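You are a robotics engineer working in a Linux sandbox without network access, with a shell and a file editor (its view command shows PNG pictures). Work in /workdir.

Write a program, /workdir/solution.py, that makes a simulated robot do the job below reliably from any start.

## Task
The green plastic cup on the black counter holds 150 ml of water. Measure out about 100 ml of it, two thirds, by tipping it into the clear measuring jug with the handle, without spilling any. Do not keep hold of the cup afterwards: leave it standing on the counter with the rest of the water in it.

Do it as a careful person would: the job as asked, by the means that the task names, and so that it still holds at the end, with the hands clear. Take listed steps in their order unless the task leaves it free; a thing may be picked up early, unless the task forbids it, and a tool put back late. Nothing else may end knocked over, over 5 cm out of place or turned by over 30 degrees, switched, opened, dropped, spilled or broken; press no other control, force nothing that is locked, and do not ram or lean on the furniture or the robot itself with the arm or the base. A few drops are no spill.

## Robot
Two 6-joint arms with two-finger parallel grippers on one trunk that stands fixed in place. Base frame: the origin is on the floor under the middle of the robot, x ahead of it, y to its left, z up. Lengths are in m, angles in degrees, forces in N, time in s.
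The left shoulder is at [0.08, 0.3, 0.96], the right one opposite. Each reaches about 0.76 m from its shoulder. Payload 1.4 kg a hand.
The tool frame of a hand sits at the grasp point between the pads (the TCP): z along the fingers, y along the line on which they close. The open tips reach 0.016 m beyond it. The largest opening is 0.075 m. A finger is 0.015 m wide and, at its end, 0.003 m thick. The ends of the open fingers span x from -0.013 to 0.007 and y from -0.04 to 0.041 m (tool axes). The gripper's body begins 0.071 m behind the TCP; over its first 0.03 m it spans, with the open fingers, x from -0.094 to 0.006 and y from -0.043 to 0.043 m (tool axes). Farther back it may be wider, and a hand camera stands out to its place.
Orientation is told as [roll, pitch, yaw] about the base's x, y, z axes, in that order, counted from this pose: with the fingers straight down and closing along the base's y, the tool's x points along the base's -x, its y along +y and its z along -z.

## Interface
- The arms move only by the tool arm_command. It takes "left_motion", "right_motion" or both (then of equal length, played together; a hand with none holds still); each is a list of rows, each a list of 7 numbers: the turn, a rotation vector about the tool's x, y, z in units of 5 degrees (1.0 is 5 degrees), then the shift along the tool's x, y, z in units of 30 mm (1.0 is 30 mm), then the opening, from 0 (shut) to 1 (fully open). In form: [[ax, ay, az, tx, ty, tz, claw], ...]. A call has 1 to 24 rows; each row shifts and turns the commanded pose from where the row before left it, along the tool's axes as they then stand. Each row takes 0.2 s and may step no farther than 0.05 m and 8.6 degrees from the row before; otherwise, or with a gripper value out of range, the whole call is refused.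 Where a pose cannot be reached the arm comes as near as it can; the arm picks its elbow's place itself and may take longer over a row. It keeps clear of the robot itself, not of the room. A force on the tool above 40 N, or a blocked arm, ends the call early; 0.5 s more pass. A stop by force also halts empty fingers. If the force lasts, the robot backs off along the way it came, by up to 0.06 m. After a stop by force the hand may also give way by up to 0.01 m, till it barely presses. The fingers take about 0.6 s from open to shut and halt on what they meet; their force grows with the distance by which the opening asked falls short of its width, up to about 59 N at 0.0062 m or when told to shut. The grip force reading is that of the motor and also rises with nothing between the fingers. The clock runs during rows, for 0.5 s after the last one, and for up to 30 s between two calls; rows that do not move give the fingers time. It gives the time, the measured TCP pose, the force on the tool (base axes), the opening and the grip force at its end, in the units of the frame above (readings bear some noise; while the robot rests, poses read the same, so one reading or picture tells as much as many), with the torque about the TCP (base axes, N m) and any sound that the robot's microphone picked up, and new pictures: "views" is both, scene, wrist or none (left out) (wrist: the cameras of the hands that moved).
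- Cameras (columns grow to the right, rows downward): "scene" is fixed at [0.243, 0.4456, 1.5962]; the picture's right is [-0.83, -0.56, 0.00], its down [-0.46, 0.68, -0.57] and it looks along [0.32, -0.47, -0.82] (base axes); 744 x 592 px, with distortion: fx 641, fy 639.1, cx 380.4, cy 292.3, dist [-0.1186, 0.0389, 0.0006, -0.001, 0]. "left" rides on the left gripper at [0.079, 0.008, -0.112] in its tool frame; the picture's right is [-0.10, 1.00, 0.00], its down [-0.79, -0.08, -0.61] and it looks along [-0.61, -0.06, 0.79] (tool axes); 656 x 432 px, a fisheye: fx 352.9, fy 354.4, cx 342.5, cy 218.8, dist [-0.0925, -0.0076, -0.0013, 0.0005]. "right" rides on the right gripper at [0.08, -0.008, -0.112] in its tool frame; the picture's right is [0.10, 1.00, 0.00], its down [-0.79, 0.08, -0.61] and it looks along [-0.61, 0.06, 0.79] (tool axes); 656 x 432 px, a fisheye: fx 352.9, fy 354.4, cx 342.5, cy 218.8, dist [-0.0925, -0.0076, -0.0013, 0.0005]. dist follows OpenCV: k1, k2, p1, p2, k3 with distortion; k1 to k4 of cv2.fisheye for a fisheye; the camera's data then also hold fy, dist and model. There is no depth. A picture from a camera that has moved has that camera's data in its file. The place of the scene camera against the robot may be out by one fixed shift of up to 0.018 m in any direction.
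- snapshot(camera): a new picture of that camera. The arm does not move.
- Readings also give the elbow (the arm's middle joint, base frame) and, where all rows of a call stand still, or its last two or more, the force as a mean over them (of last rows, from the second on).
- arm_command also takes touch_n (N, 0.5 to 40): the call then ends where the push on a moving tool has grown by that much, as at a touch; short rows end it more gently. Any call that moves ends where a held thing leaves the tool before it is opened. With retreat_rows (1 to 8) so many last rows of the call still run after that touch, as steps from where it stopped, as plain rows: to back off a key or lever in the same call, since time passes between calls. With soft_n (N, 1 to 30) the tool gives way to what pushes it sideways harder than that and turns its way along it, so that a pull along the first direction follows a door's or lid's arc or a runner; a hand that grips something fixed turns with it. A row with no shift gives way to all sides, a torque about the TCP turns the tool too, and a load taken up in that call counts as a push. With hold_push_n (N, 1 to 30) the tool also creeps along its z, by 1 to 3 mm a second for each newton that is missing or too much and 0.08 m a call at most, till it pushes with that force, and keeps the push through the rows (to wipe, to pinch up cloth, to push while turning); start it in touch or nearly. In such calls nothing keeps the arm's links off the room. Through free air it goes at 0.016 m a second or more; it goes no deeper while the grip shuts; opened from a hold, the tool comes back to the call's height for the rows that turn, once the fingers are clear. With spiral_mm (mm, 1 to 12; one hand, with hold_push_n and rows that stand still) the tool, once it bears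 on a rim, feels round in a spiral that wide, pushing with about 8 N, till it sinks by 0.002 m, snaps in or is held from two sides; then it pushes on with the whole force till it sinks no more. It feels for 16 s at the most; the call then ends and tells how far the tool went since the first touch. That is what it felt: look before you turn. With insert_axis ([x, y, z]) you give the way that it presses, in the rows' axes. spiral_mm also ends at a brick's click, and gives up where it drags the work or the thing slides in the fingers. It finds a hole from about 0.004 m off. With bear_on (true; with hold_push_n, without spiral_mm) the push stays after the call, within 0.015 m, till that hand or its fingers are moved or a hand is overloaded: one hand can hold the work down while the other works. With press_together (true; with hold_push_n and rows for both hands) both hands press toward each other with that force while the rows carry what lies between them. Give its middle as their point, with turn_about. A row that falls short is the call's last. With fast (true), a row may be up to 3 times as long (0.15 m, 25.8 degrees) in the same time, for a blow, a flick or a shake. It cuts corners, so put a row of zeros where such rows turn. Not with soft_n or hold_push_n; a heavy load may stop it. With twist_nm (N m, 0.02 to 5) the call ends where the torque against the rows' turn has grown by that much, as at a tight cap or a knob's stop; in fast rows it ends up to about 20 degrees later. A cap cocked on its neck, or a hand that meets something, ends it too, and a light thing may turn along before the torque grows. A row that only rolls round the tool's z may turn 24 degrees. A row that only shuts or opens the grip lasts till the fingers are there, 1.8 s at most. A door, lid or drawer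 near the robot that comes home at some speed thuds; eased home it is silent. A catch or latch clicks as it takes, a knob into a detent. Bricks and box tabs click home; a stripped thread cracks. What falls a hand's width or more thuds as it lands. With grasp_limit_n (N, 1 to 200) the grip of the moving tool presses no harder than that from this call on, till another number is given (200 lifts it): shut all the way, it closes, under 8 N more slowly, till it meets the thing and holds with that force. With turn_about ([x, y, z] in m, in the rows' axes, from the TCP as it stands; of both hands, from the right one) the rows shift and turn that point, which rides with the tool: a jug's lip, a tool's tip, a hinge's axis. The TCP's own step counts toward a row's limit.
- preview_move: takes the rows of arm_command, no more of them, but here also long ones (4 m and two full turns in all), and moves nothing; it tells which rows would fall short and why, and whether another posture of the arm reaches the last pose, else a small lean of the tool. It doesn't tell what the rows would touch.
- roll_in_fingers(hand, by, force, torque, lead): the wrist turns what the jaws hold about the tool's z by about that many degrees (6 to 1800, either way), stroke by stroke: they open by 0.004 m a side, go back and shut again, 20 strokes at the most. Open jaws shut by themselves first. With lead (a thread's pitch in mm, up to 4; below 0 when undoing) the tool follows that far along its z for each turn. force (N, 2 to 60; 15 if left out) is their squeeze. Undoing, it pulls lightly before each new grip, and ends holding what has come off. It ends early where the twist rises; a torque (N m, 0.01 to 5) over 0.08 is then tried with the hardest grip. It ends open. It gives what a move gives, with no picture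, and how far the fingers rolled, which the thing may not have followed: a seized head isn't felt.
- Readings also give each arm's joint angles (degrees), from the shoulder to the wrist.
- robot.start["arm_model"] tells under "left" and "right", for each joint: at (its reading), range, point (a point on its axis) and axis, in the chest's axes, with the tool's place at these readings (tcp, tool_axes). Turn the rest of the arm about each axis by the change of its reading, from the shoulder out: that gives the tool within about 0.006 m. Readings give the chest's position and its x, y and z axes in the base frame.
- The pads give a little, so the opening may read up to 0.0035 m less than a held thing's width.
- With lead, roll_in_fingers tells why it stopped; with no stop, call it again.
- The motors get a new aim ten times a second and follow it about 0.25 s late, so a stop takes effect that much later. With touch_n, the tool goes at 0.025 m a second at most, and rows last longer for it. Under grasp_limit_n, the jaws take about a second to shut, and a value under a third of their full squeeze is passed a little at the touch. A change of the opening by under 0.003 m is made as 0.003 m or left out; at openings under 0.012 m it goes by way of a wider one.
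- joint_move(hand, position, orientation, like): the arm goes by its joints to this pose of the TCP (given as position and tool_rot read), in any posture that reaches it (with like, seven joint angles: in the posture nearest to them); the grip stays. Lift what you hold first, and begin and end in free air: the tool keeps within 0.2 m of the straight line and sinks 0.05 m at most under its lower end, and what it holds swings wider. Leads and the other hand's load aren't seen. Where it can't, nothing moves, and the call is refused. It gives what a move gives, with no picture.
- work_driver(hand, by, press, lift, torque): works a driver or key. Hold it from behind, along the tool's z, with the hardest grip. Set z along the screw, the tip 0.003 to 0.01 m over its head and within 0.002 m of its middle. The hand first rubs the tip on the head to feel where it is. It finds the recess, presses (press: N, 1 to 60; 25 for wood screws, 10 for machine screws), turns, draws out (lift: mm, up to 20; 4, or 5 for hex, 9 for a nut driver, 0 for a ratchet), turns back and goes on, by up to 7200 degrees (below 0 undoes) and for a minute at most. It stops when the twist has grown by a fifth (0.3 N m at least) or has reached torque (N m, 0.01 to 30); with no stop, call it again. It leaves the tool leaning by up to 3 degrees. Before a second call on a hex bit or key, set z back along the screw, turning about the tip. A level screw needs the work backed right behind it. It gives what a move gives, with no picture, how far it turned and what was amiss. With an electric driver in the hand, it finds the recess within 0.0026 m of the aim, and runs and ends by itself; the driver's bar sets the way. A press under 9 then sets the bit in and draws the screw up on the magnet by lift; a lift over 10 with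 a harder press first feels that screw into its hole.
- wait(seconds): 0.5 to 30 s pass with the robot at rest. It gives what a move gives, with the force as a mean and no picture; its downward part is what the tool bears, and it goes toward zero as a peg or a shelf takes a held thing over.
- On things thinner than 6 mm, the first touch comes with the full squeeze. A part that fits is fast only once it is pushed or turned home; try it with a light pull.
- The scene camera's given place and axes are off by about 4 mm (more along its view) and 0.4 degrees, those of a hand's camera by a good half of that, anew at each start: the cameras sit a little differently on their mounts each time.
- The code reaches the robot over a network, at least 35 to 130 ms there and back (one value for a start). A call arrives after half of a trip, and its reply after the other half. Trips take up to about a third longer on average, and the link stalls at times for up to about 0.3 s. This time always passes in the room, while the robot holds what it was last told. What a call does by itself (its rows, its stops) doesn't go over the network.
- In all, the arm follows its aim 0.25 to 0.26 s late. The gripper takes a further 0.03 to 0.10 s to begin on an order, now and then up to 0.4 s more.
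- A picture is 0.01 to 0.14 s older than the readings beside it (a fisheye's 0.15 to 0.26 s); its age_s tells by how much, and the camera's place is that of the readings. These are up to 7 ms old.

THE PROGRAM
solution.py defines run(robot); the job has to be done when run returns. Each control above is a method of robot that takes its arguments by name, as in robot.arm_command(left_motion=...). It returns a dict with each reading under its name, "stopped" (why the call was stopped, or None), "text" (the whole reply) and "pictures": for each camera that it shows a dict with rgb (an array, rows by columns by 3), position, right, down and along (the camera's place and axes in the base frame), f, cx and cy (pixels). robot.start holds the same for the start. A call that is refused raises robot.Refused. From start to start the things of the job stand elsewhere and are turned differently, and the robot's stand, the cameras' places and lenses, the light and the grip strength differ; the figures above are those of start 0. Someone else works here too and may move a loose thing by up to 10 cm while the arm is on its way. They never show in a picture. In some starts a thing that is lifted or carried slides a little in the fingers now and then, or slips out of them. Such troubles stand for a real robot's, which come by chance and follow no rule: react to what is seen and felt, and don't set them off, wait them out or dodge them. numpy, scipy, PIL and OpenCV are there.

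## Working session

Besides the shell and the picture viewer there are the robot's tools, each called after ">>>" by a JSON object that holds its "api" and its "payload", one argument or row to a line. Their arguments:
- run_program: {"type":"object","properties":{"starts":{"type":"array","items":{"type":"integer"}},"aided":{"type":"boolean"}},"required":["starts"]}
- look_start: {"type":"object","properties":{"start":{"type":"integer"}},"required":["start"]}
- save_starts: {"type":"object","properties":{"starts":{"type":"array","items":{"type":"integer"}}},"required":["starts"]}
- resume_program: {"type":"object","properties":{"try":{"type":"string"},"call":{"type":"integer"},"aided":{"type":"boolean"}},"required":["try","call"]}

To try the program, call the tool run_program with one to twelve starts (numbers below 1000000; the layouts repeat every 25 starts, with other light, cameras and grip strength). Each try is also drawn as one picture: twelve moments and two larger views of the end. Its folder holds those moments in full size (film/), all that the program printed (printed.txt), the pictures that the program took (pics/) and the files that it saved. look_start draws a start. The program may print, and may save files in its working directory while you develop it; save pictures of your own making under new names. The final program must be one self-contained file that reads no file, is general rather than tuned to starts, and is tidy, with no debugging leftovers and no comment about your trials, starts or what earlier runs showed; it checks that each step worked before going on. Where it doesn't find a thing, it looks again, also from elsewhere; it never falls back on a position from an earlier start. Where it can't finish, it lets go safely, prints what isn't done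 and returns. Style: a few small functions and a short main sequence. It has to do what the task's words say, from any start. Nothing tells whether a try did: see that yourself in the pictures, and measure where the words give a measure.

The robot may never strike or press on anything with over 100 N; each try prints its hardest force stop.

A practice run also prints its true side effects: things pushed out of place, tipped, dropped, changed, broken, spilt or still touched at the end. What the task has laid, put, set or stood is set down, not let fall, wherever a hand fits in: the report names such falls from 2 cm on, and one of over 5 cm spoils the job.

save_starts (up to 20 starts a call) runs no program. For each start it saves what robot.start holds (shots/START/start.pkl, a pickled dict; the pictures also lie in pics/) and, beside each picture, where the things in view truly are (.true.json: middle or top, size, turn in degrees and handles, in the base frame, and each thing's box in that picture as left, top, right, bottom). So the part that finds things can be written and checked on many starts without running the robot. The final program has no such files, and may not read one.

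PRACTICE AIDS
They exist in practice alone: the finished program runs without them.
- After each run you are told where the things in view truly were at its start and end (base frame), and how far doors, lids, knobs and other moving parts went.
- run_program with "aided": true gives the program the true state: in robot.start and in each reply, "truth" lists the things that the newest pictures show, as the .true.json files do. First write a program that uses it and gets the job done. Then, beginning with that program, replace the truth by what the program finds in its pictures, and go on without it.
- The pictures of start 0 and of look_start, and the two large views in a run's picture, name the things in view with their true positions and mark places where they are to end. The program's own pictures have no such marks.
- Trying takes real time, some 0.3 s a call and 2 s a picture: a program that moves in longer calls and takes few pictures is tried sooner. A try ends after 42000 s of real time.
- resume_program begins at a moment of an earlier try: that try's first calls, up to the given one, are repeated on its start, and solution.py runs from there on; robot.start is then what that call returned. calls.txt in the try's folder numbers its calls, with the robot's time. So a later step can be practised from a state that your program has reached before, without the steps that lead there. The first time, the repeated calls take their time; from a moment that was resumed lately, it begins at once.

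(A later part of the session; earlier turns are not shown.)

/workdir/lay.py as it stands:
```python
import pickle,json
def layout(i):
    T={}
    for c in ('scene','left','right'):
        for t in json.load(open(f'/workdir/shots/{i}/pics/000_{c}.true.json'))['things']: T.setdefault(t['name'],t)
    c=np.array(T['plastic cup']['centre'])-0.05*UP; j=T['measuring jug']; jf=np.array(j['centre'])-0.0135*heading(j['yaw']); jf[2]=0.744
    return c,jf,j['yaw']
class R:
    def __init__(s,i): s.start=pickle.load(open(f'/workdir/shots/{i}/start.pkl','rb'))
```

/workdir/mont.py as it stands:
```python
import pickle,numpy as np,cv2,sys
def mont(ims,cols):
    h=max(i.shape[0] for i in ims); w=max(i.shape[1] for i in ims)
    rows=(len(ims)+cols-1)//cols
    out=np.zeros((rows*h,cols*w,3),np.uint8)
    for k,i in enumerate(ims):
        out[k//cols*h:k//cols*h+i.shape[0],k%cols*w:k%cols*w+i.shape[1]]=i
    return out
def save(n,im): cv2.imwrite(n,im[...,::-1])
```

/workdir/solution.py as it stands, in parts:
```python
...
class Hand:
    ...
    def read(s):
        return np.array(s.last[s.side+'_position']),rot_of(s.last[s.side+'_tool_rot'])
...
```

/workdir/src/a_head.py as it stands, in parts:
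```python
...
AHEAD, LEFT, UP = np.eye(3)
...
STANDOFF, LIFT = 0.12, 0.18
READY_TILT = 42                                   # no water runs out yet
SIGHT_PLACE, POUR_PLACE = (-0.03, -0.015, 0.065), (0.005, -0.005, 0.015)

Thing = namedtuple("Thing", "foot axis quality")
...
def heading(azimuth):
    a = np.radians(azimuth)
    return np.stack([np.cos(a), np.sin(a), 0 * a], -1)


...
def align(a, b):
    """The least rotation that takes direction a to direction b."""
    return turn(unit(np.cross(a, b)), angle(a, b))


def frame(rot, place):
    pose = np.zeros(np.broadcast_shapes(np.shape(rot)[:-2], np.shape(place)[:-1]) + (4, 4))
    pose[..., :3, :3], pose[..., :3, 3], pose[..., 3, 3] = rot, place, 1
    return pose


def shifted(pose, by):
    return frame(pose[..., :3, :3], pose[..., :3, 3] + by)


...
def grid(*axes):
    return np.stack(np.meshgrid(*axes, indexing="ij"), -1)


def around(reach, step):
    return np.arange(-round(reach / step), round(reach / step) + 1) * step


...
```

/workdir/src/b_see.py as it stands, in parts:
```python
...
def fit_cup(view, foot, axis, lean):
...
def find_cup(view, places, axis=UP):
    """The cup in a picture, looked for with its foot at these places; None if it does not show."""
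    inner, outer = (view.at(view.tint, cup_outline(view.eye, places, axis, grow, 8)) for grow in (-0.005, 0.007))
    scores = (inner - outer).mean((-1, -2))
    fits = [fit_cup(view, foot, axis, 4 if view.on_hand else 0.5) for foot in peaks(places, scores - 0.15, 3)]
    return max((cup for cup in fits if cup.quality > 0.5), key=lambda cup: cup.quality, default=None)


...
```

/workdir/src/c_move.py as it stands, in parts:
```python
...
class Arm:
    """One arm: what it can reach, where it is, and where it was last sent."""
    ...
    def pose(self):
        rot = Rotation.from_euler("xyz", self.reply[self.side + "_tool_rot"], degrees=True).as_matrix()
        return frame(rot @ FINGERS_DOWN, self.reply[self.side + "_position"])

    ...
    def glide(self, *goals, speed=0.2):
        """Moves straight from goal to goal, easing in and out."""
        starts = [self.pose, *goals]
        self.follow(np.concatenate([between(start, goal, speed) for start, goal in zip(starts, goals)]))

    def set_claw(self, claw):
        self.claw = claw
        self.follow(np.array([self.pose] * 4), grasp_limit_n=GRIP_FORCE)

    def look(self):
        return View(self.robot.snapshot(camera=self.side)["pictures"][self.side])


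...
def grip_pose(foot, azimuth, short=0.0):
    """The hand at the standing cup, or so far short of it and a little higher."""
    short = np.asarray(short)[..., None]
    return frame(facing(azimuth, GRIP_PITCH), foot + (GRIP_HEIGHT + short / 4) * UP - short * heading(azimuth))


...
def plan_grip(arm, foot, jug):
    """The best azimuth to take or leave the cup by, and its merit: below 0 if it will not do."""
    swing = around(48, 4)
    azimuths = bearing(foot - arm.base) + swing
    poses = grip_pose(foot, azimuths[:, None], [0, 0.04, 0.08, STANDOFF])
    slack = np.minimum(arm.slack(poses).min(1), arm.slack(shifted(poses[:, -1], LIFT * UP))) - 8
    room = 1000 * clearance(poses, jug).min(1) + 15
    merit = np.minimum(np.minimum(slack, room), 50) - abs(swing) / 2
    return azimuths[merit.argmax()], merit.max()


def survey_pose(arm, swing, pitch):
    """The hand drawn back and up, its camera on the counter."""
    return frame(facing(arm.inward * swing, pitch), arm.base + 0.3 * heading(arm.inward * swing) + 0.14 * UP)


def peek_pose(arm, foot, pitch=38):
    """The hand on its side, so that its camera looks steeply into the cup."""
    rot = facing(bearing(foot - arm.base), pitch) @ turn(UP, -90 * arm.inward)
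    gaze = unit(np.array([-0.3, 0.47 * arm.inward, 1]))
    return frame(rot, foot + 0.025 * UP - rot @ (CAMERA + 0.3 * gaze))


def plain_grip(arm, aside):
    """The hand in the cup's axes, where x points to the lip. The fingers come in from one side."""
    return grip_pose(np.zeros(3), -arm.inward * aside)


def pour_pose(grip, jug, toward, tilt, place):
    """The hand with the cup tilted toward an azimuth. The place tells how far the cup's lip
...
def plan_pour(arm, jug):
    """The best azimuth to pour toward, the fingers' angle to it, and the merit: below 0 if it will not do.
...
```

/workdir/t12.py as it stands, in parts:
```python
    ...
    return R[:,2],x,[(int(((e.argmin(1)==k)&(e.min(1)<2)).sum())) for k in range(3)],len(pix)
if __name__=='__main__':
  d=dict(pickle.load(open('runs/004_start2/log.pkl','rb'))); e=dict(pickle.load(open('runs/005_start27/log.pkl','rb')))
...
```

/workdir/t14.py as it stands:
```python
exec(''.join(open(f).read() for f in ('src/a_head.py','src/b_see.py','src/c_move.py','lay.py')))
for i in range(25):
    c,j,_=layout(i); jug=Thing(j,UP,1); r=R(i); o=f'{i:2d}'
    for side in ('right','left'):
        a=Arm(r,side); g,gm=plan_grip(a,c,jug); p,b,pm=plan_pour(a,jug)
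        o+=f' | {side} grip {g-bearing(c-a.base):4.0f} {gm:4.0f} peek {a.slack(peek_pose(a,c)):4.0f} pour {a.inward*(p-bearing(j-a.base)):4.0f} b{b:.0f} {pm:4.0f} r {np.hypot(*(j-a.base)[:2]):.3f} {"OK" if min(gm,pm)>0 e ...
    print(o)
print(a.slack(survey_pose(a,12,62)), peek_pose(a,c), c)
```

```bash
cd /workdir && python3 - <<'E'
s=open('src/a_head.py').read()
s=s.replace("(-0.03, -0.015, 0.065), (0.005, -0.005, 0.015)","(-0.035, 0.008, 0.06), (0.005, 0.008, 0.015)")
open('src/a_head.py','w').write(s)
s=open('src/c_move.py').read()
s=s.replace("merit = np.minimum(np.minimum(slack, room), 50) - abs(swing) / 2","merit = np.where(np.minimum(slack, room) > 0, np.minimum(slack, 10) + np.minimum(room, 50) + 25 - abs(swing) / 2, -1)")
s=s.replace("arm.base + 0.3 * heading(arm.inward * swing) + 0.14 * UP","arm.base + 0.32 * heading(arm.inward * swing) + 0.12 * UP")
open('src/c_move.py','w').write(s)
E
python3 t14.py
cat > dev_log.py <<'E'


import pickle as _pickle, time as _time
LOG=[]
class Logged:
    def __init__(s,robot): s._r=robot; s.start=robot.start; s.Refused=robot.Refused; LOG.append(('start',robot.start)); s.tag=''
    def __getattr__(s,name):
        f=getattr(s._r,name)
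        def g(**k):
            t=_time.time(); r=f(**k); r['wall']=_time.time()-t; r['args']=k; LOG.append((s.tag or name,r)); return r
        return g
def truth(r,name):
    for th in r.get('truth') or []:
        if th['name']==name: return th
def dump(): _pickle.dump(LOG,open('log.pkl','wb'))
E
cat > exp4.py <<'E'
def nearby(reach=0.04): return grid(around(reach,0.008),around(reach,0.008),around(0.024,0.008))
def body(robot):
    arms=[Arm(robot,s) for s in ('right','left')]
    def look(arm,tag,scene=False):
        robot.tag=tag; v=arm.look()
        if scene: robot.tag=tag+'_scene'; robot.snapshot(camera='scene')
        robot.tag=''; print(tag,len(LOG),arm.reply.get('time'),arm.pose[:3,3].round(4),'lag',((arm.pose-arm.aim)[:3,3]*1000).round(1),arm.width,'wall %.0f'%sum(r.get('wall',0) for _,r in LOG)); return v
    for a in arms: a.glide(survey_pose(a,12,62),speed=0.3)
    for a in arms: look(a,'survey_'+a.side,a.side=='left')
    find=lambda n:next(truth(r,n) for _,r in LOG[::-1] if truth(r,n))
    c=np.array(find('plastic cup')['centre'])-0.05*UP
    def true_jug():
        j=find('measuring jug'); return Thing(np.array(j['centre'])-0.0135*heading(j['yaw'])-0.0725*UP,UP,1)
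    jug=true_jug()
    arm=max(arms,key=lambda a:plan_pour(a,jug)[2]-1000*(plan_grip(a,c,jug)[1]<0))
    arm.glide(peek_pose(arm,c),speed=0.3); look(arm,'peek')
    c=np.array(find('plastic cup')['centre'])-0.05*UP
    az,_=plan_grip(arm,c,jug); cup=Thing(c,UP,1)
    arm.glide(shifted(grip_pose(c,az,STANDOFF),LIFT*UP),grip_pose(c,az,STANDOFF),speed=0.25)
    v=look(arm,'in12'); cup=find_cup(v,c+nearby()); print(cup)
    for short in (0.06,0.03,0):
        arm.glide(frame(align(UP,cup.axis),cup.foot)@grip_pose(np.zeros(3),az,short),speed=0.1)
        v=look(arm,f'in{short}'); new=fit_cup(v,cup.foot,cup.axis,1); print(new)
        if new.quality>0.5: cup=new
    home,home_aim=arm.pose,arm.aim
    arm.set_claw(0); look(arm,'grip')
    high=shifted(home,LIFT*UP-0.06*heading(az))
    arm.glide(shifted(home,0.05*UP),high,speed=0.15); look(arm,'lift')
    jug=true_jug(); toward,aside,merit=plan_pour(arm,jug); print('plan',arm.side,toward,aside,merit)
    grip=plain_grip(arm,aside); side=np.array([1,arm.inward,1])
    if merit>0:
        level=pour_pose(grip,jug,toward,0,(np.array(SIGHT_PLACE)-[0.04,0,0.01])*side)
        arm.glide(level,pour_pose(grip,jug,toward,READY_TILT,SIGHT_PLACE*side)); look(arm,'sight',True)
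        arm.glide(pour_pose(grip,jug,toward,READY_TILT,POUR_PLACE*side),speed=0.1); look(arm,'ready',True)
        arm.glide(level,high); look(arm,'back')
    arm.glide(shifted(home,0.02*UP),speed=0.15)
    arm.glide(shifted(home_aim@np.linalg.inv(arm.aim)@arm.pose,-0.004*UP),speed=0.04); look(arm,'down')
    arm.set_claw(1); look(arm,'open')
    arm.glide(shifted(arm.pose,0.03*UP-0.12*heading(az)),speed=0.12); look(arm,'out')
def run(robot):
    try: body(Logged(robot))
    finally: dump()
E
cat src/a_head.py src/b_see.py src/c_move.py dev_log.py exp4.py > solution.py
```

```text
 0 | right grip    0   85 peek   24 pour   80 b80  -71 r 0.764    | left grip    0   85 peek   23 pour   74 b60   46 r 0.630 OK
 1 | right grip    0   85 peek   23 pour   80 b80  -14 r 0.704    | left grip  -48   -1 peek   -6 pour   80 b60   47 r 0.524   
 2 | right grip    0   84 peek   24 pour   80 b60   47 r 0.602 OK | left grip  -48   -1 peek  -16 pour   80 b60   47 r 0.625   
 3 | right grip  -24   73 peek   25 pour   80 b80  -65 r 0.758    | left grip    0   85 peek   23 pour   80 b60   47 r 0.562 OK
 4 | right grip    0   85 peek   24 pour   80 b72   19 r 0.673 OK | left grip  -48   -1 peek  -57 pour   80 b60   47 r 0.562   
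 5 | right grip    0   85 peek   24 pour   80 b60   47 r 0.597 OK | left grip  -48   -1 peek  -40 pour   80 b60   47 r 0.536   
 6 | right grip    0   85 peek   24 pour   76 b60   44 r 0.644 OK | left grip  -48   -1 peek  -21 pour   76 b60   44 r 0.643   
 7 | right grip    0   85 peek   24 pour   76 b64   35 r 0.657 OK | left grip  -48   -1 peek   -2 pour   80 b60   47 r 0.608   
 8 | right grip    0   85 peek   24 pour   80 b76   10 r 0.682 OK | left grip    0   85 peek   23 pour   80 b60   47 r 0.531 OK
 9 | right grip    0   85 peek   24 pour   76 b60   42 r 0.655 OK | left grip    4   83 peek   23 pour   80 b60   47 r 0.485 OK
10 | right grip    0   75 peek   25 pour   76 b60   42 r 0.653 OK | left grip    0   85 peek   23 pour   80 b60   47 r 0.487 OK
11 | right grip    0   85 peek   24 pour   80 b60   47 r 0.612 OK | left grip  -48   -1 peek  -11 pour   80 b60   47 r 0.557   
12 | right grip    0   85 peek   25 pour   80 b80 -138 r 0.835    | left grip    0   85 peek   23 pour   80 b60   47 r 0.621 OK
13 | right grip    0   85 peek   24 pour   80 b80  -15 r 0.705    | left grip    0   85 peek   23 pour   80 b60   47 r 0.540 OK
14 | right grip  -28   71 peek   26 pour   80 b80  -28 r 0.719    | left grip    0   85 peek   23 pour   80 b60   47 r 0.568 OK
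15 | right grip    0   85 peek   24 pour   76 b60   43 r 0.647 OK | left grip   12   52 peek   23 pour   80 b60   47 r 0.618 OK
16 | right grip    0   79 peek   25 pour   80 b60   47 r 0.610 OK | left grip    0   85 peek   23 pour   80 b60   47 r 0.442 OK
17 | right grip    0   78 peek   25 pour   80 b80  -30 r 0.720    | left grip    0   85 peek   24 pour   80 b60   47 r 0.600 OK
18 | right grip   24   44 peek   24 pour   78 b60   47 r 0.626 OK | left grip  -48   -1 peek   -6 pour   76 b60   44 r 0.644   
19 | right grip    0   85 peek   25 pour   80 b76   11 r 0.680 OK | left grip    0   85 peek   23 pour   80 b60   47 r 0.458 OK
20 | right grip    0   85 peek   24 pour   80 b80    3 r 0.685 OK | left grip   24   73 peek   23 pour   80 b60   47 r 0.529 OK
21 | right grip    0   85 peek   24 pour   80 b80  -30 r 0.720    | left grip    0   85 peek   23 pour   74 b60   46 r 0.633 OK
22 | right grip    0   85 peek   23 pour   80 b80  -36 r 0.727    | left grip    0   84 peek   23 pour   80 b60   47 r 0.497 OK
23 | right grip    0   85 peek   24 pour   80 b80 -118 r 0.814    | left grip    0   85 peek   24 pour   80 b60   47 r 0.582 OK
24 | right grip    0   83 peek   25 pour   80 b60   47 r 0.519 OK | left grip  -48   -1 peek   23 pour   80 b60   47 r 0.506   
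11.089261374112397 [[ 6.97273804e-01  4.41309152e-01  5.64849957e-01  5.31635985e-01]
 [ 7.16804884e-01 -4.29284619e-01 -5.49459256e-01 -1.60434802e-01]
 [-1.74973536e-16  7.88010754e-01 -6.15661475e-01  9.58405794e-01]
 [ 0.00000000e+00  0.00000000e+00  0.00000000e+00  1.00000000e+00]] [ 0.563 -0.189  0.744]
```

>>> {"api": "run_program", "payload": {
  "starts": [0,5],
  "aided": true
}}

```text
start 0: the program crashed; ended at 0 s after 1 calls; force stops 0; side effects: none; picture: runs/007_start0/film.png
truly, at the start (base frame, m): plastic cup middle [0.558, -0.107, 0.794], turned 71.0 degrees; measuring jug middle [0.666, 0.145, 0.816], turned -122.0 degrees; spare pump head middle [0.822, 0.299, 0.895], slid to -0.0 (shut 0.0, open 0.011); spare pump middle [0.83, 0.3, 0.813], turned -82.0 degrees; clear spare bottle middle [0.83, 0.3, 0.805], turned -82.0 degrees
truly, at the end (base frame, m): plastic cup middle [0.558, -0.107, 0.794], turned 71.0 degrees; measuring jug middle [0.666, 0.145, 0.816], turned -122.0 degrees; spare pump head middle [0.822, 0.299, 0.895], slid to -0.0 (shut 0.0, open 0.011); spare pump middle [0.83, 0.3, 0.813], turned -82.0 degrees; clear spare bottle middle [0.83, 0.3, 0.805], turned -82.0 degrees
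truly, parts that move: spare pump head slides from 0 (shut) to 11 (open) mm: -0 at the start, -0 to -0 on the way, -0 at the end
Traceback (most recent call last):
  File "solution.py", line 511, in run
    try: body(Logged(robot))
         ~~~~^^^^^^^^^^^^^^^
  File "solution.py", line 478, in body
    for a in arms: a.glide(survey_pose(a,12,62),speed=0.3)
                   ~~~~~~~^^^^^^^^^^^^^^^^^^^^^^^^^^^^^^^^
  File "solution.py", line 367, in glide
    self.follow(np.concatenate([between(start, goal, speed) for start, goal in zip(starts, goals)]))
    ~~~~~~~~~~~^^^^^^^^^^^^^^^^^^^^^^^^^^^^^^^^^^^^^^^^^^^^^^^^^^^^^^^^^^^^^^^^^^^^^^^^^^^^^^^^^^^^^
  File "solution.py", line 358, in follow
    self.reply = self.robot.arm_command(**{self.side + "_motion": part.tolist()}, **options)
                 ~~~~~~~~~~~~~~~~~~~~~~^^^^^^^^^^^^^^^^^^^^^^^^^^^^^^^^^^^^^^^^^^^^^^^^^^^^^
  File "solution.py", line 465, in g
    t=_time.time(); r=f(**k); r['wall']=_time.time()-t; r['args']=k; LOG.append((s.tag or name,r)); return r
                      ~^^^^^
Refused: row 3 steps farther than a row can; nothing moved

start 5: the program crashed; ended at 0 s after 1 calls; force stops 0; side effects: none; picture: runs/007_start5/film.png
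truly, at the start (base frame, m): plastic cup middle [0.624, -0.249, 0.794], turned -108.0 degrees; measuring jug middle [0.541, 0.07, 0.816], turned 77.0 degrees; spare pump head middle [0.772, 0.349, 0.895], slid to -0.0 (shut 0.0, open 0.011); spare pump middle [0.78, 0.35, 0.813], turned -82.0 degrees; clear spare bottle middle [0.78, 0.35, 0.805], turned -82.0 degrees; sponge middle [0.78, -0.24, 0.76]; top vanity unit drawer middle [0.708, 0.165, 0.632], slid to 0.0 (shut 0.0, open 0.415); scrubbing brush middle [0.827, -0.35, 0.786], turned 5.0 degrees
truly, at the end (base frame, m): plastic cup middle [0.624, -0.249, 0.794], turned -108.0 degrees; measuring jug middle [0.541, 0.07, 0.816], turned 77.0 degrees; spare pump head middle [0.772, 0.349, 0.895], slid to -0.0 (shut 0.0, open 0.011); spare pump middle [0.78, 0.35, 0.813], turned -82.0 degrees; clear spare bottle middle [0.78, 0.35, 0.805], turned -82.0 degrees; sponge middle [0.78, -0.24, 0.76]; top vanity unit drawer middle [0.708, 0.165, 0.632], slid to 0.0 (shut 0.0, open 0.415); scrubbing brush middle [0.827, -0.35, 0.786], turned 5.0 degrees
truly, parts that move: spare pump head slides from 0 (shut) to 11 (open) mm: -0 at the start, -0 to -0 on the way, -0 at the end; top vanity unit drawer slides from 0 (shut) to 415 (open) mm: 0 at the start, 0 to 0 on the way, 0 at the end
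Traceback (most recent call last):
  File "solution.py", line 511, in run
    try: body(Logged(robot))
         ~~~~^^^^^^^^^^^^^^^
  File "solution.py", line 478, in body
    for a in arms: a.glide(survey_pose(a,12,62),speed=0.3)
                   ~~~~~~~^^^^^^^^^^^^^^^^^^^^^^^^^^^^^^^^
  File "solution.py", line 367, in glide
    self.follow(np.concatenate([between(start, goal, speed) for start, goal in zip(starts, goals)]))
    ~~~~~~~~~~~^^^^^^^^^^^^^^^^^^^^^^^^^^^^^^^^^^^^^^^^^^^^^^^^^^^^^^^^^^^^^^^^^^^^^^^^^^^^^^^^^^^^^
  File "solution.py", line 358, in follow
    self.reply = self.robot.arm_command(**{self.side + "_motion": part.tolist()}, **options)
                 ~~~~~~~~~~~~~~~~~~~~~~^^^^^^^^^^^^^^^^^^^^^^^^^^^^^^^^^^^^^^^^^^^^^^^^^^^^^
  File "solution.py", line 465, in g
    t=_time.time(); r=f(**k); r['wall']=_time.time()-t; r['args']=k; LOG.append((s.tag or name,r)); return r
                      ~^^^^^
Refused: row 3 steps farther than a row can; nothing moved
```

```bash
cd /workdir && sed -i 's/speed=0.3)/speed=0.23)/g; s/speed=0.25)/speed=0.23)/g' exp4.py && cat src/a_head.py src/b_see.py src/c_move.py dev_log.py exp4.py > solution.py
```

```text
(no output)
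```

>>> {"api": "run_program", "payload": {
  "starts": [0,5],
  "aided": true
}}

```text
start 0: the program ran to its end; ended at 43 s after 34 calls; force stops 0; side effects: none; picture: runs/008_start0/film.png
truly, at the start (base frame, m): plastic cup middle [0.558, -0.107, 0.794], turned 71.0 degrees; measuring jug middle [0.666, 0.145, 0.816], turned -122.0 degrees; spare pump head middle [0.822, 0.299, 0.895], slid to -0.0 (shut 0.0, open 0.011); spare pump middle [0.83, 0.3, 0.813], turned -82.0 degrees; clear spare bottle middle [0.83, 0.3, 0.805], turned -82.0 degrees
truly, at the end (base frame, m): plastic cup middle [0.56, -0.107, 0.794], turned 79.0 degrees; measuring jug middle [0.666, 0.145, 0.816], turned -122.0 degrees; top vanity unit drawer middle [0.758, 0.115, 0.632], slid to 0.0 (shut 0.0, open 0.415); tumbler middle [0.84, -0.09, 0.79], turned -90.0 degrees; funnel middle [0.85, 0.07, 0.783], turned 70.0 degrees; toothbrush middle [0.87, -0.19, 0.752], turned -10.0 degrees; second vanity unit drawer middle [0.758, 0.115, 0.508], slid to 0.0 (shut 0.0, open 0.415); sponge middle [0.83, -0.29, 0.76]
truly, parts that move: spare pump head slides from 0 (shut) to 11 (open) mm: -0 at the start, -0 to -0 on the way, -0 at the end; top vanity unit drawer slides from 0 (shut) to 415 (open) mm: 0 at the start, 0 to 0 on the way, 0 at the end; second vanity unit drawer slides from 0 (shut) to 415 (open) mm: 0 at the start, 0 to 0 on the way, 0 at the end; left cleaning cupboard door turns from 0 (shut) to 108 (open) degrees: 0 at the start, 0 to 0 on the way, 0 at the end
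survey_right 4 2.0 [ 0.3745 -0.2351  1.0748] lag [ 1.5 -1.5 -5.2] 0.075 wall 3
survey_left 6 4.0 [0.3753 0.2315 1.0745] lag [ 2.3 -1.9 -5.5] 0.075 wall 5
peek 8 8.3 [ 0.5211 -0.0763  0.9628] lag [-0.9  3.1 -1.1] 0.075 wall 8
in12 10 13.1 [ 0.4666 -0.0365  0.8296] lag [ 0.6 -2.3  6.5] 0.075 wall 12
Thing(foot=array([ 0.57264233, -0.09780189,  0.72770607]), axis=array([ 0.03485366, -0.04353602,  0.99844371]), quality=np.float64(0.8333333333333334))
in0.06 12 15.0 [ 0.5258 -0.0619  0.7936] lag [-2.  -1.6  6.2] 0.075 wall 14
Thing(foot=array([ 0.57218279, -0.1001994 ,  0.73177529]), axis=array([ 0.0446621 , -0.04736601,  0.99787863]), quality=np.float64(0.7916666666666666))
in0.03 14 16.6 [ 0.552  -0.0835  0.7885] lag [-1.5 -1.2  5.6] 0.075 wall 15
Thing(foot=array([ 0.57307829, -0.09936579,  0.73467404]), axis=array([ 0.04524073, -0.05358176,  0.99753811]), quality=np.float64(0.625))
in0 16 18.1 [ 0.575  -0.1037  0.7837] lag [-1.7 -3.   6.8] 0.075 wall 17
Thing(foot=array([ 0.5758559 , -0.10138408,  0.73527982]), axis=array([ 0.04778166, -0.05400184,  0.99739697]), quality=np.float64(0.4479166666666667))
grip 18 20.1 [ 0.5756 -0.1033  0.784 ] lag [-1.1 -2.6  7.1] 0.0696 wall 19
lift 20 23.0 [ 0.5238 -0.0612  0.9329] lag [ -5.9   2.  -23.7] 0.0696 wall 23
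plan left -87.16787959958123 60.0 46.46153043695057
sight 23 27.9 [0.6606 0.2509 1.0147] lag [ -5.6  -0.3 -12.6] 0.0696 wall 40
ready 26 29.9 [0.6619 0.2142 0.9599] lag [ -6.    0.6 -11.3] 0.0696 wall 67
back 28 34.7 [ 0.529  -0.0606  0.9603] lag [ -5.6   5.7 -14.7] 0.0696 wall 97
down 31 39.2 [ 0.5742 -0.1031  0.7837] lag [-1.8 -3.  10. ] 0.0696 wall 103
open 33 40.9 [ 0.575  -0.1031  0.7839] lag [-1.  -3.  10.2] 0.0746 wall 105
out 35 43.2 [ 0.4797 -0.0249  0.797 ] lag [-3.4 -0.8 -6.7] 0.0746 wall 107

start 5: the program ran to its end; ended at 42 s after 34 calls; force stops 0; side effects: none; picture: runs/008_start5/film.png
truly, at the start (base frame, m): plastic cup middle [0.624, -0.249, 0.794], turned -108.0 degrees; measuring jug middle [0.541, 0.07, 0.816], turned 77.0 degrees; spare pump head middle [0.772, 0.349, 0.895], slid to -0.0 (shut 0.0, open 0.011); spare pump middle [0.78, 0.35, 0.813], turned -82.0 degrees; clear spare bottle middle [0.78, 0.35, 0.805], turned -82.0 degrees; sponge middle [0.78, -0.24, 0.76]; top vanity unit drawer middle [0.708, 0.165, 0.632], slid to 0.0 (shut 0.0, open 0.415); scrubbing brush middle [0.827, -0.35, 0.786], turned 5.0 degrees
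truly, at the end (base frame, m): plastic cup middle [0.622, -0.25, 0.794], turned -112.0 degrees; measuring jug middle [0.541, 0.07, 0.816], turned 77.0 degrees; sponge middle [0.78, -0.24, 0.76]; scrubbing brush middle [0.827, -0.35, 0.786], turned 5.0 degrees; toothbrush middle [0.82, -0.14, 0.752], turned -10.0 degrees; tumbler middle [0.79, -0.04, 0.79], turned -90.0 degrees; left cleaning cupboard door middle [0.534, -0.251, 0.399], turned to 0.0 degrees (shut 0.0, open 108.0); nail brush middle [0.92, -0.22, 0.761], turned -75.0 degrees
truly, parts that move: spare pump head slides from 0 (shut) to 11 (open) mm: -0 at the start, -0 to -0 on the way, -0 at the end; top vanity unit drawer slides from 0 (shut) to 415 (open) mm: 0 at the start, 0 to 0 on the way, 0 at the end; left cleaning cupboard door turns from 0 (shut) to 108 (open) degrees: 0 at the start, 0 to 0 on the way, 0 at the end
survey_right 4 2.0 [ 0.3743 -0.2351  1.0742] lag [ 1.4 -1.6 -5.9] 0.075 wall 3
survey_left 6 3.9 [0.3747 0.2325 1.0746] lag [ 1.8 -1.  -5.5] 0.075 wall 5
peek 8 7.6 [ 0.5801 -0.2487  0.971 ] lag [-0.2  1.1  6.7] 0.075 wall 8
in12 10 12.3 [ 0.5094 -0.2605  0.8204] lag [4.8 0.4 5.1] 0.075 wall 11
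Thing(foot=array([ 0.62621879, -0.24895234,  0.76279672]), axis=array([-0.07418268, -0.04304849,  0.99631509]), quality=np.float64(0.8645833333333334))
in0.06 12 14.1 [ 0.5551 -0.2564  0.817 ] lag [-2.1  1.   1.2] 0.075 wall 13
Thing(foot=array([ 0.62612364, -0.2484578 ,  0.76079168]), axis=array([-0.0720504 , -0.03968552,  0.99661116]), quality=np.float64(0.8229166666666666))
in0.03 14 15.6 [ 0.5948 -0.2535  0.8165] lag [0.4 0.8 3.9] 0.075 wall 15
Thing(foot=array([ 0.62621257, -0.24766925,  0.75809778]), axis=array([-0.06857484, -0.03296136,  0.99710132]), quality=np.float64(0.46875))
in0 16 17.1 [ 0.623  -0.2497  0.8107] lag [0.7 1.4 5.9] 0.075 wall 17
Thing(foot=array([ 0.62639415, -0.24586678,  0.75516273]), axis=array([-0.00476629, -0.05220417,  0.99862506]), quality=np.float64(0.4270833333333333))
grip 18 19.1 [ 0.6242 -0.2497  0.8106] lag [1.9 1.4 5.8] 0.0699 wall 19
lift 20 22.0 [ 0.5574 -0.2562  0.9655] lag [ -3.9   0.4 -19.4] 0.0699 wall 23
plan right 116.7391731544987 60.0 47.0
sight 23 26.5 [ 0.5736 -0.0373  1.0123] lag [ -4.9  -3.3 -10.7] 0.0699 wall 44
ready 26 28.4 [0.5561 0.0014 0.9623] lag [-5.4 -4.  -6.9] 0.0699 wall 74
back 28 33.0 [ 0.5622 -0.2499  0.9763] lag [ -6.5   1.2 -21.3] 0.0699 wall 107
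down 31 37.7 [ 0.6213 -0.25    0.8101] lag [0.3 1.5 8.2] 0.0699 wall 113
open 33 39.2 [ 0.6219 -0.2502  0.8104] lag [0.9 1.3 8.5] 0.075 wall 114
out 35 41.5 [ 0.5004 -0.2621  0.8255] lag [-1.1  0.2 -6.4] 0.075 wall 117
```

```bash
cd /workdir && cat > show.py <<'E'
import sys
from mont import *
def load(run):
    L=pickle.load(open(f'runs/{run}/log.pkl','rb')); return L,dict(L)
def pic(r,cam=None,g=0.7):
    p=r['pictures']; return (255*(p[cam or next(iter(p))]['rgb']/255)**g).astype(np.uint8)
if __name__=='__main__':
    runs=sys.argv[1].split(','); tags=sys.argv[2].split(','); cols=int(sys.argv[3]) if len(sys.argv)>3 else len(tags); sc=float(sys.argv[4]) if len(sys.argv)>4 else 1
    ims=[]
    for run in runs:
        L,d=load(run)
        for t in tags:
            im=pic(d[t]) if t in d else np.zeros((432,656,3),np.uint8)
            if im.shape[0]>432: im=cv2.resize(im,(543,432),interpolation=cv2.INTER_AREA)
            cv2.putText(im,f'{run} {t}',(5,425),0,.7,(255,255,0),2); ims.append(cv2.resize(im,None,fx=sc,fy=sc,interpolation=cv2.INTER_AREA))
    save('v/a.png',mont(ims,cols))
E
python3 show.py 008_start0,008_start5 survey_right,survey_left,survey_left_scene,peek,in12,in0,sight,ready 4 0.75
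```

```text
(no output)
```

View /workdir/v/a.png

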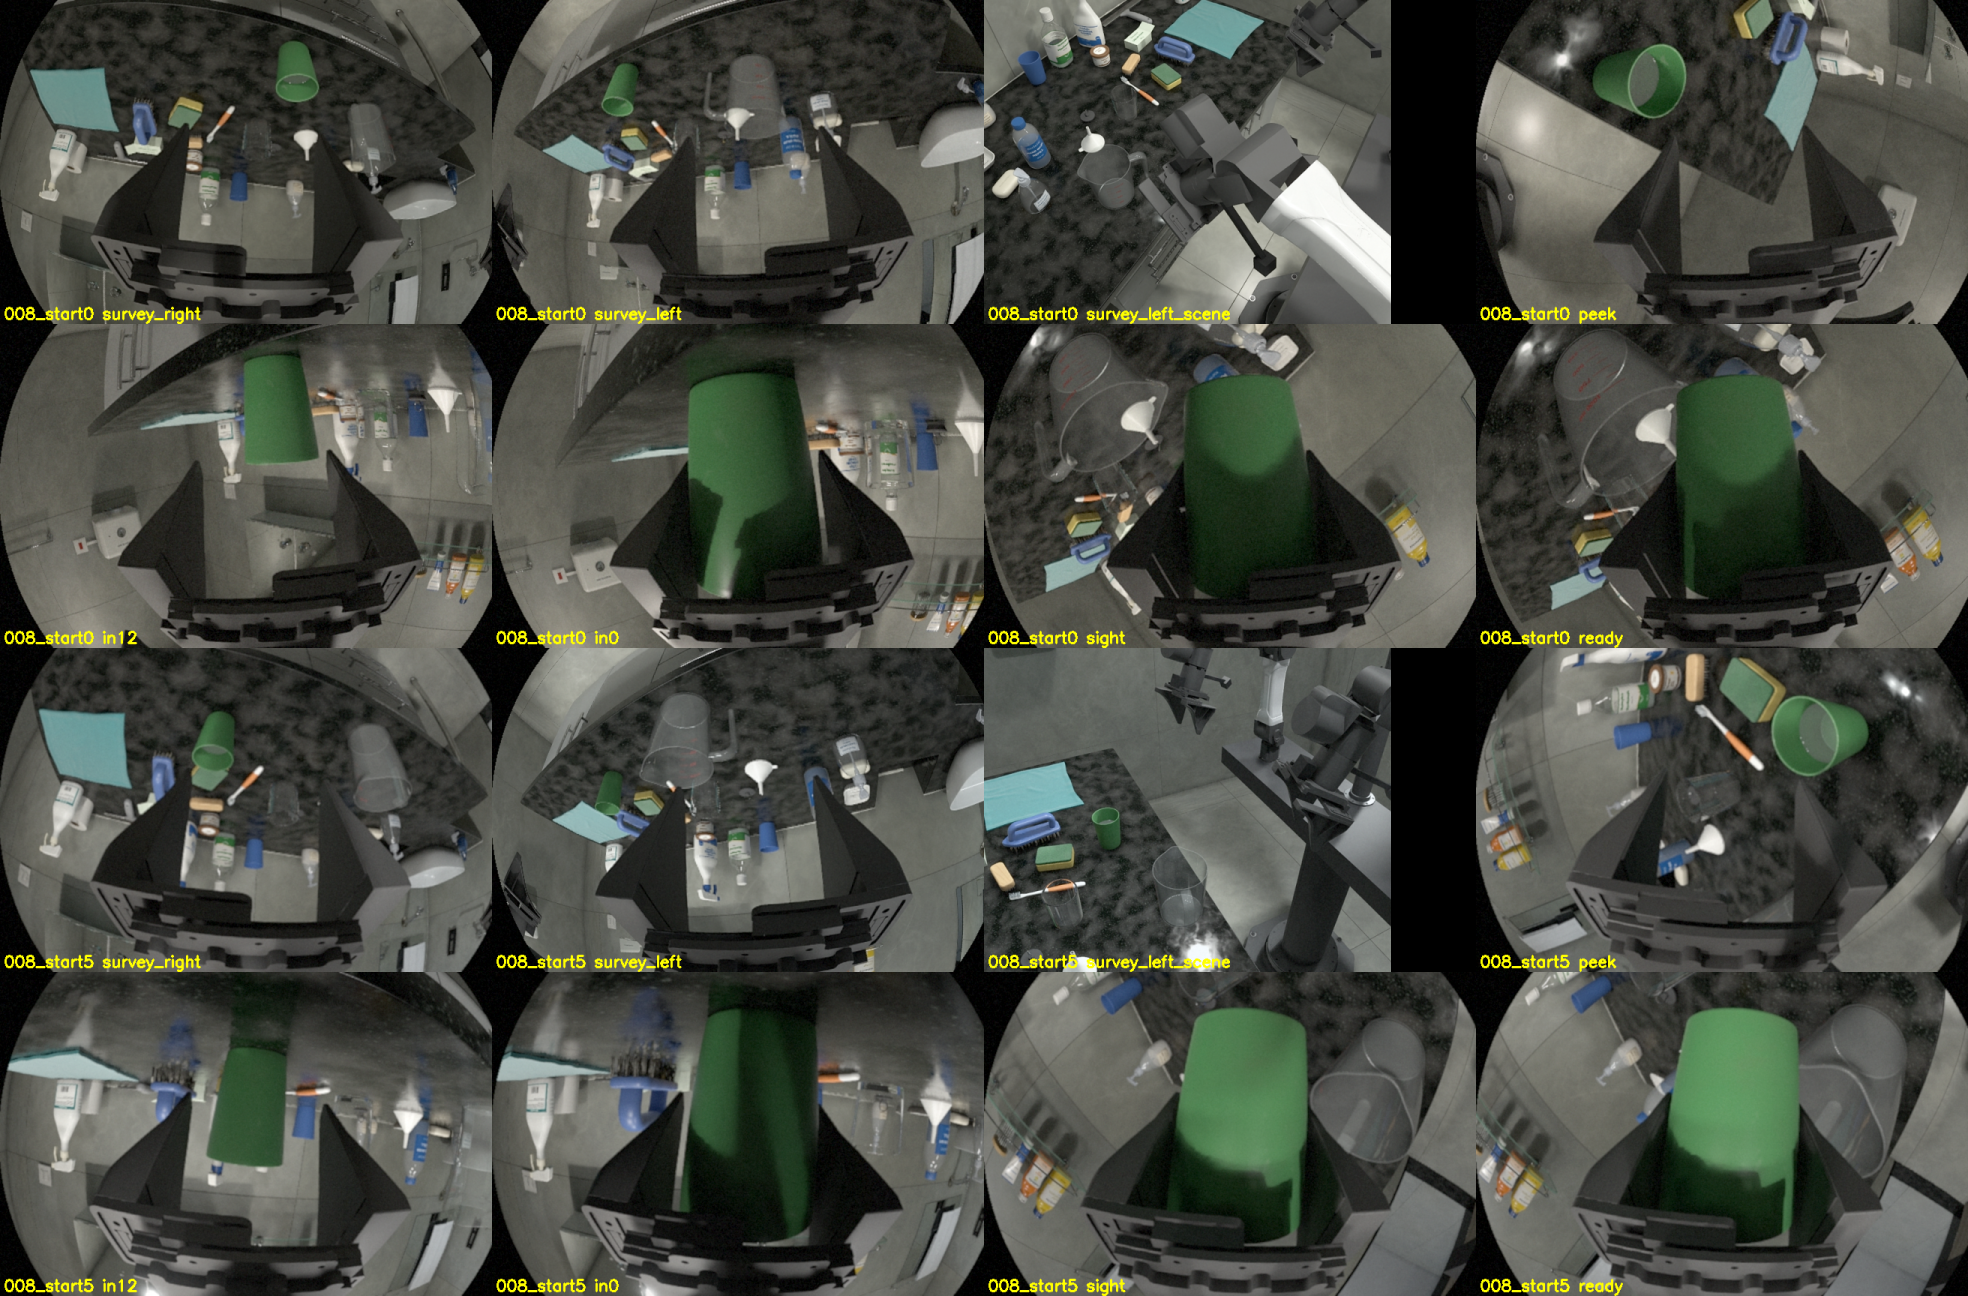

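```bash
cd /workdir && sed -i 's/for short in (0.06,0.03,0):/for short in (0.06,0.03,0.004):/' exp4.py && cat src/a_head.py src/b_see.py src/c_move.py dev_log.py exp4.py > solution.py
```

```text
(no output)
```

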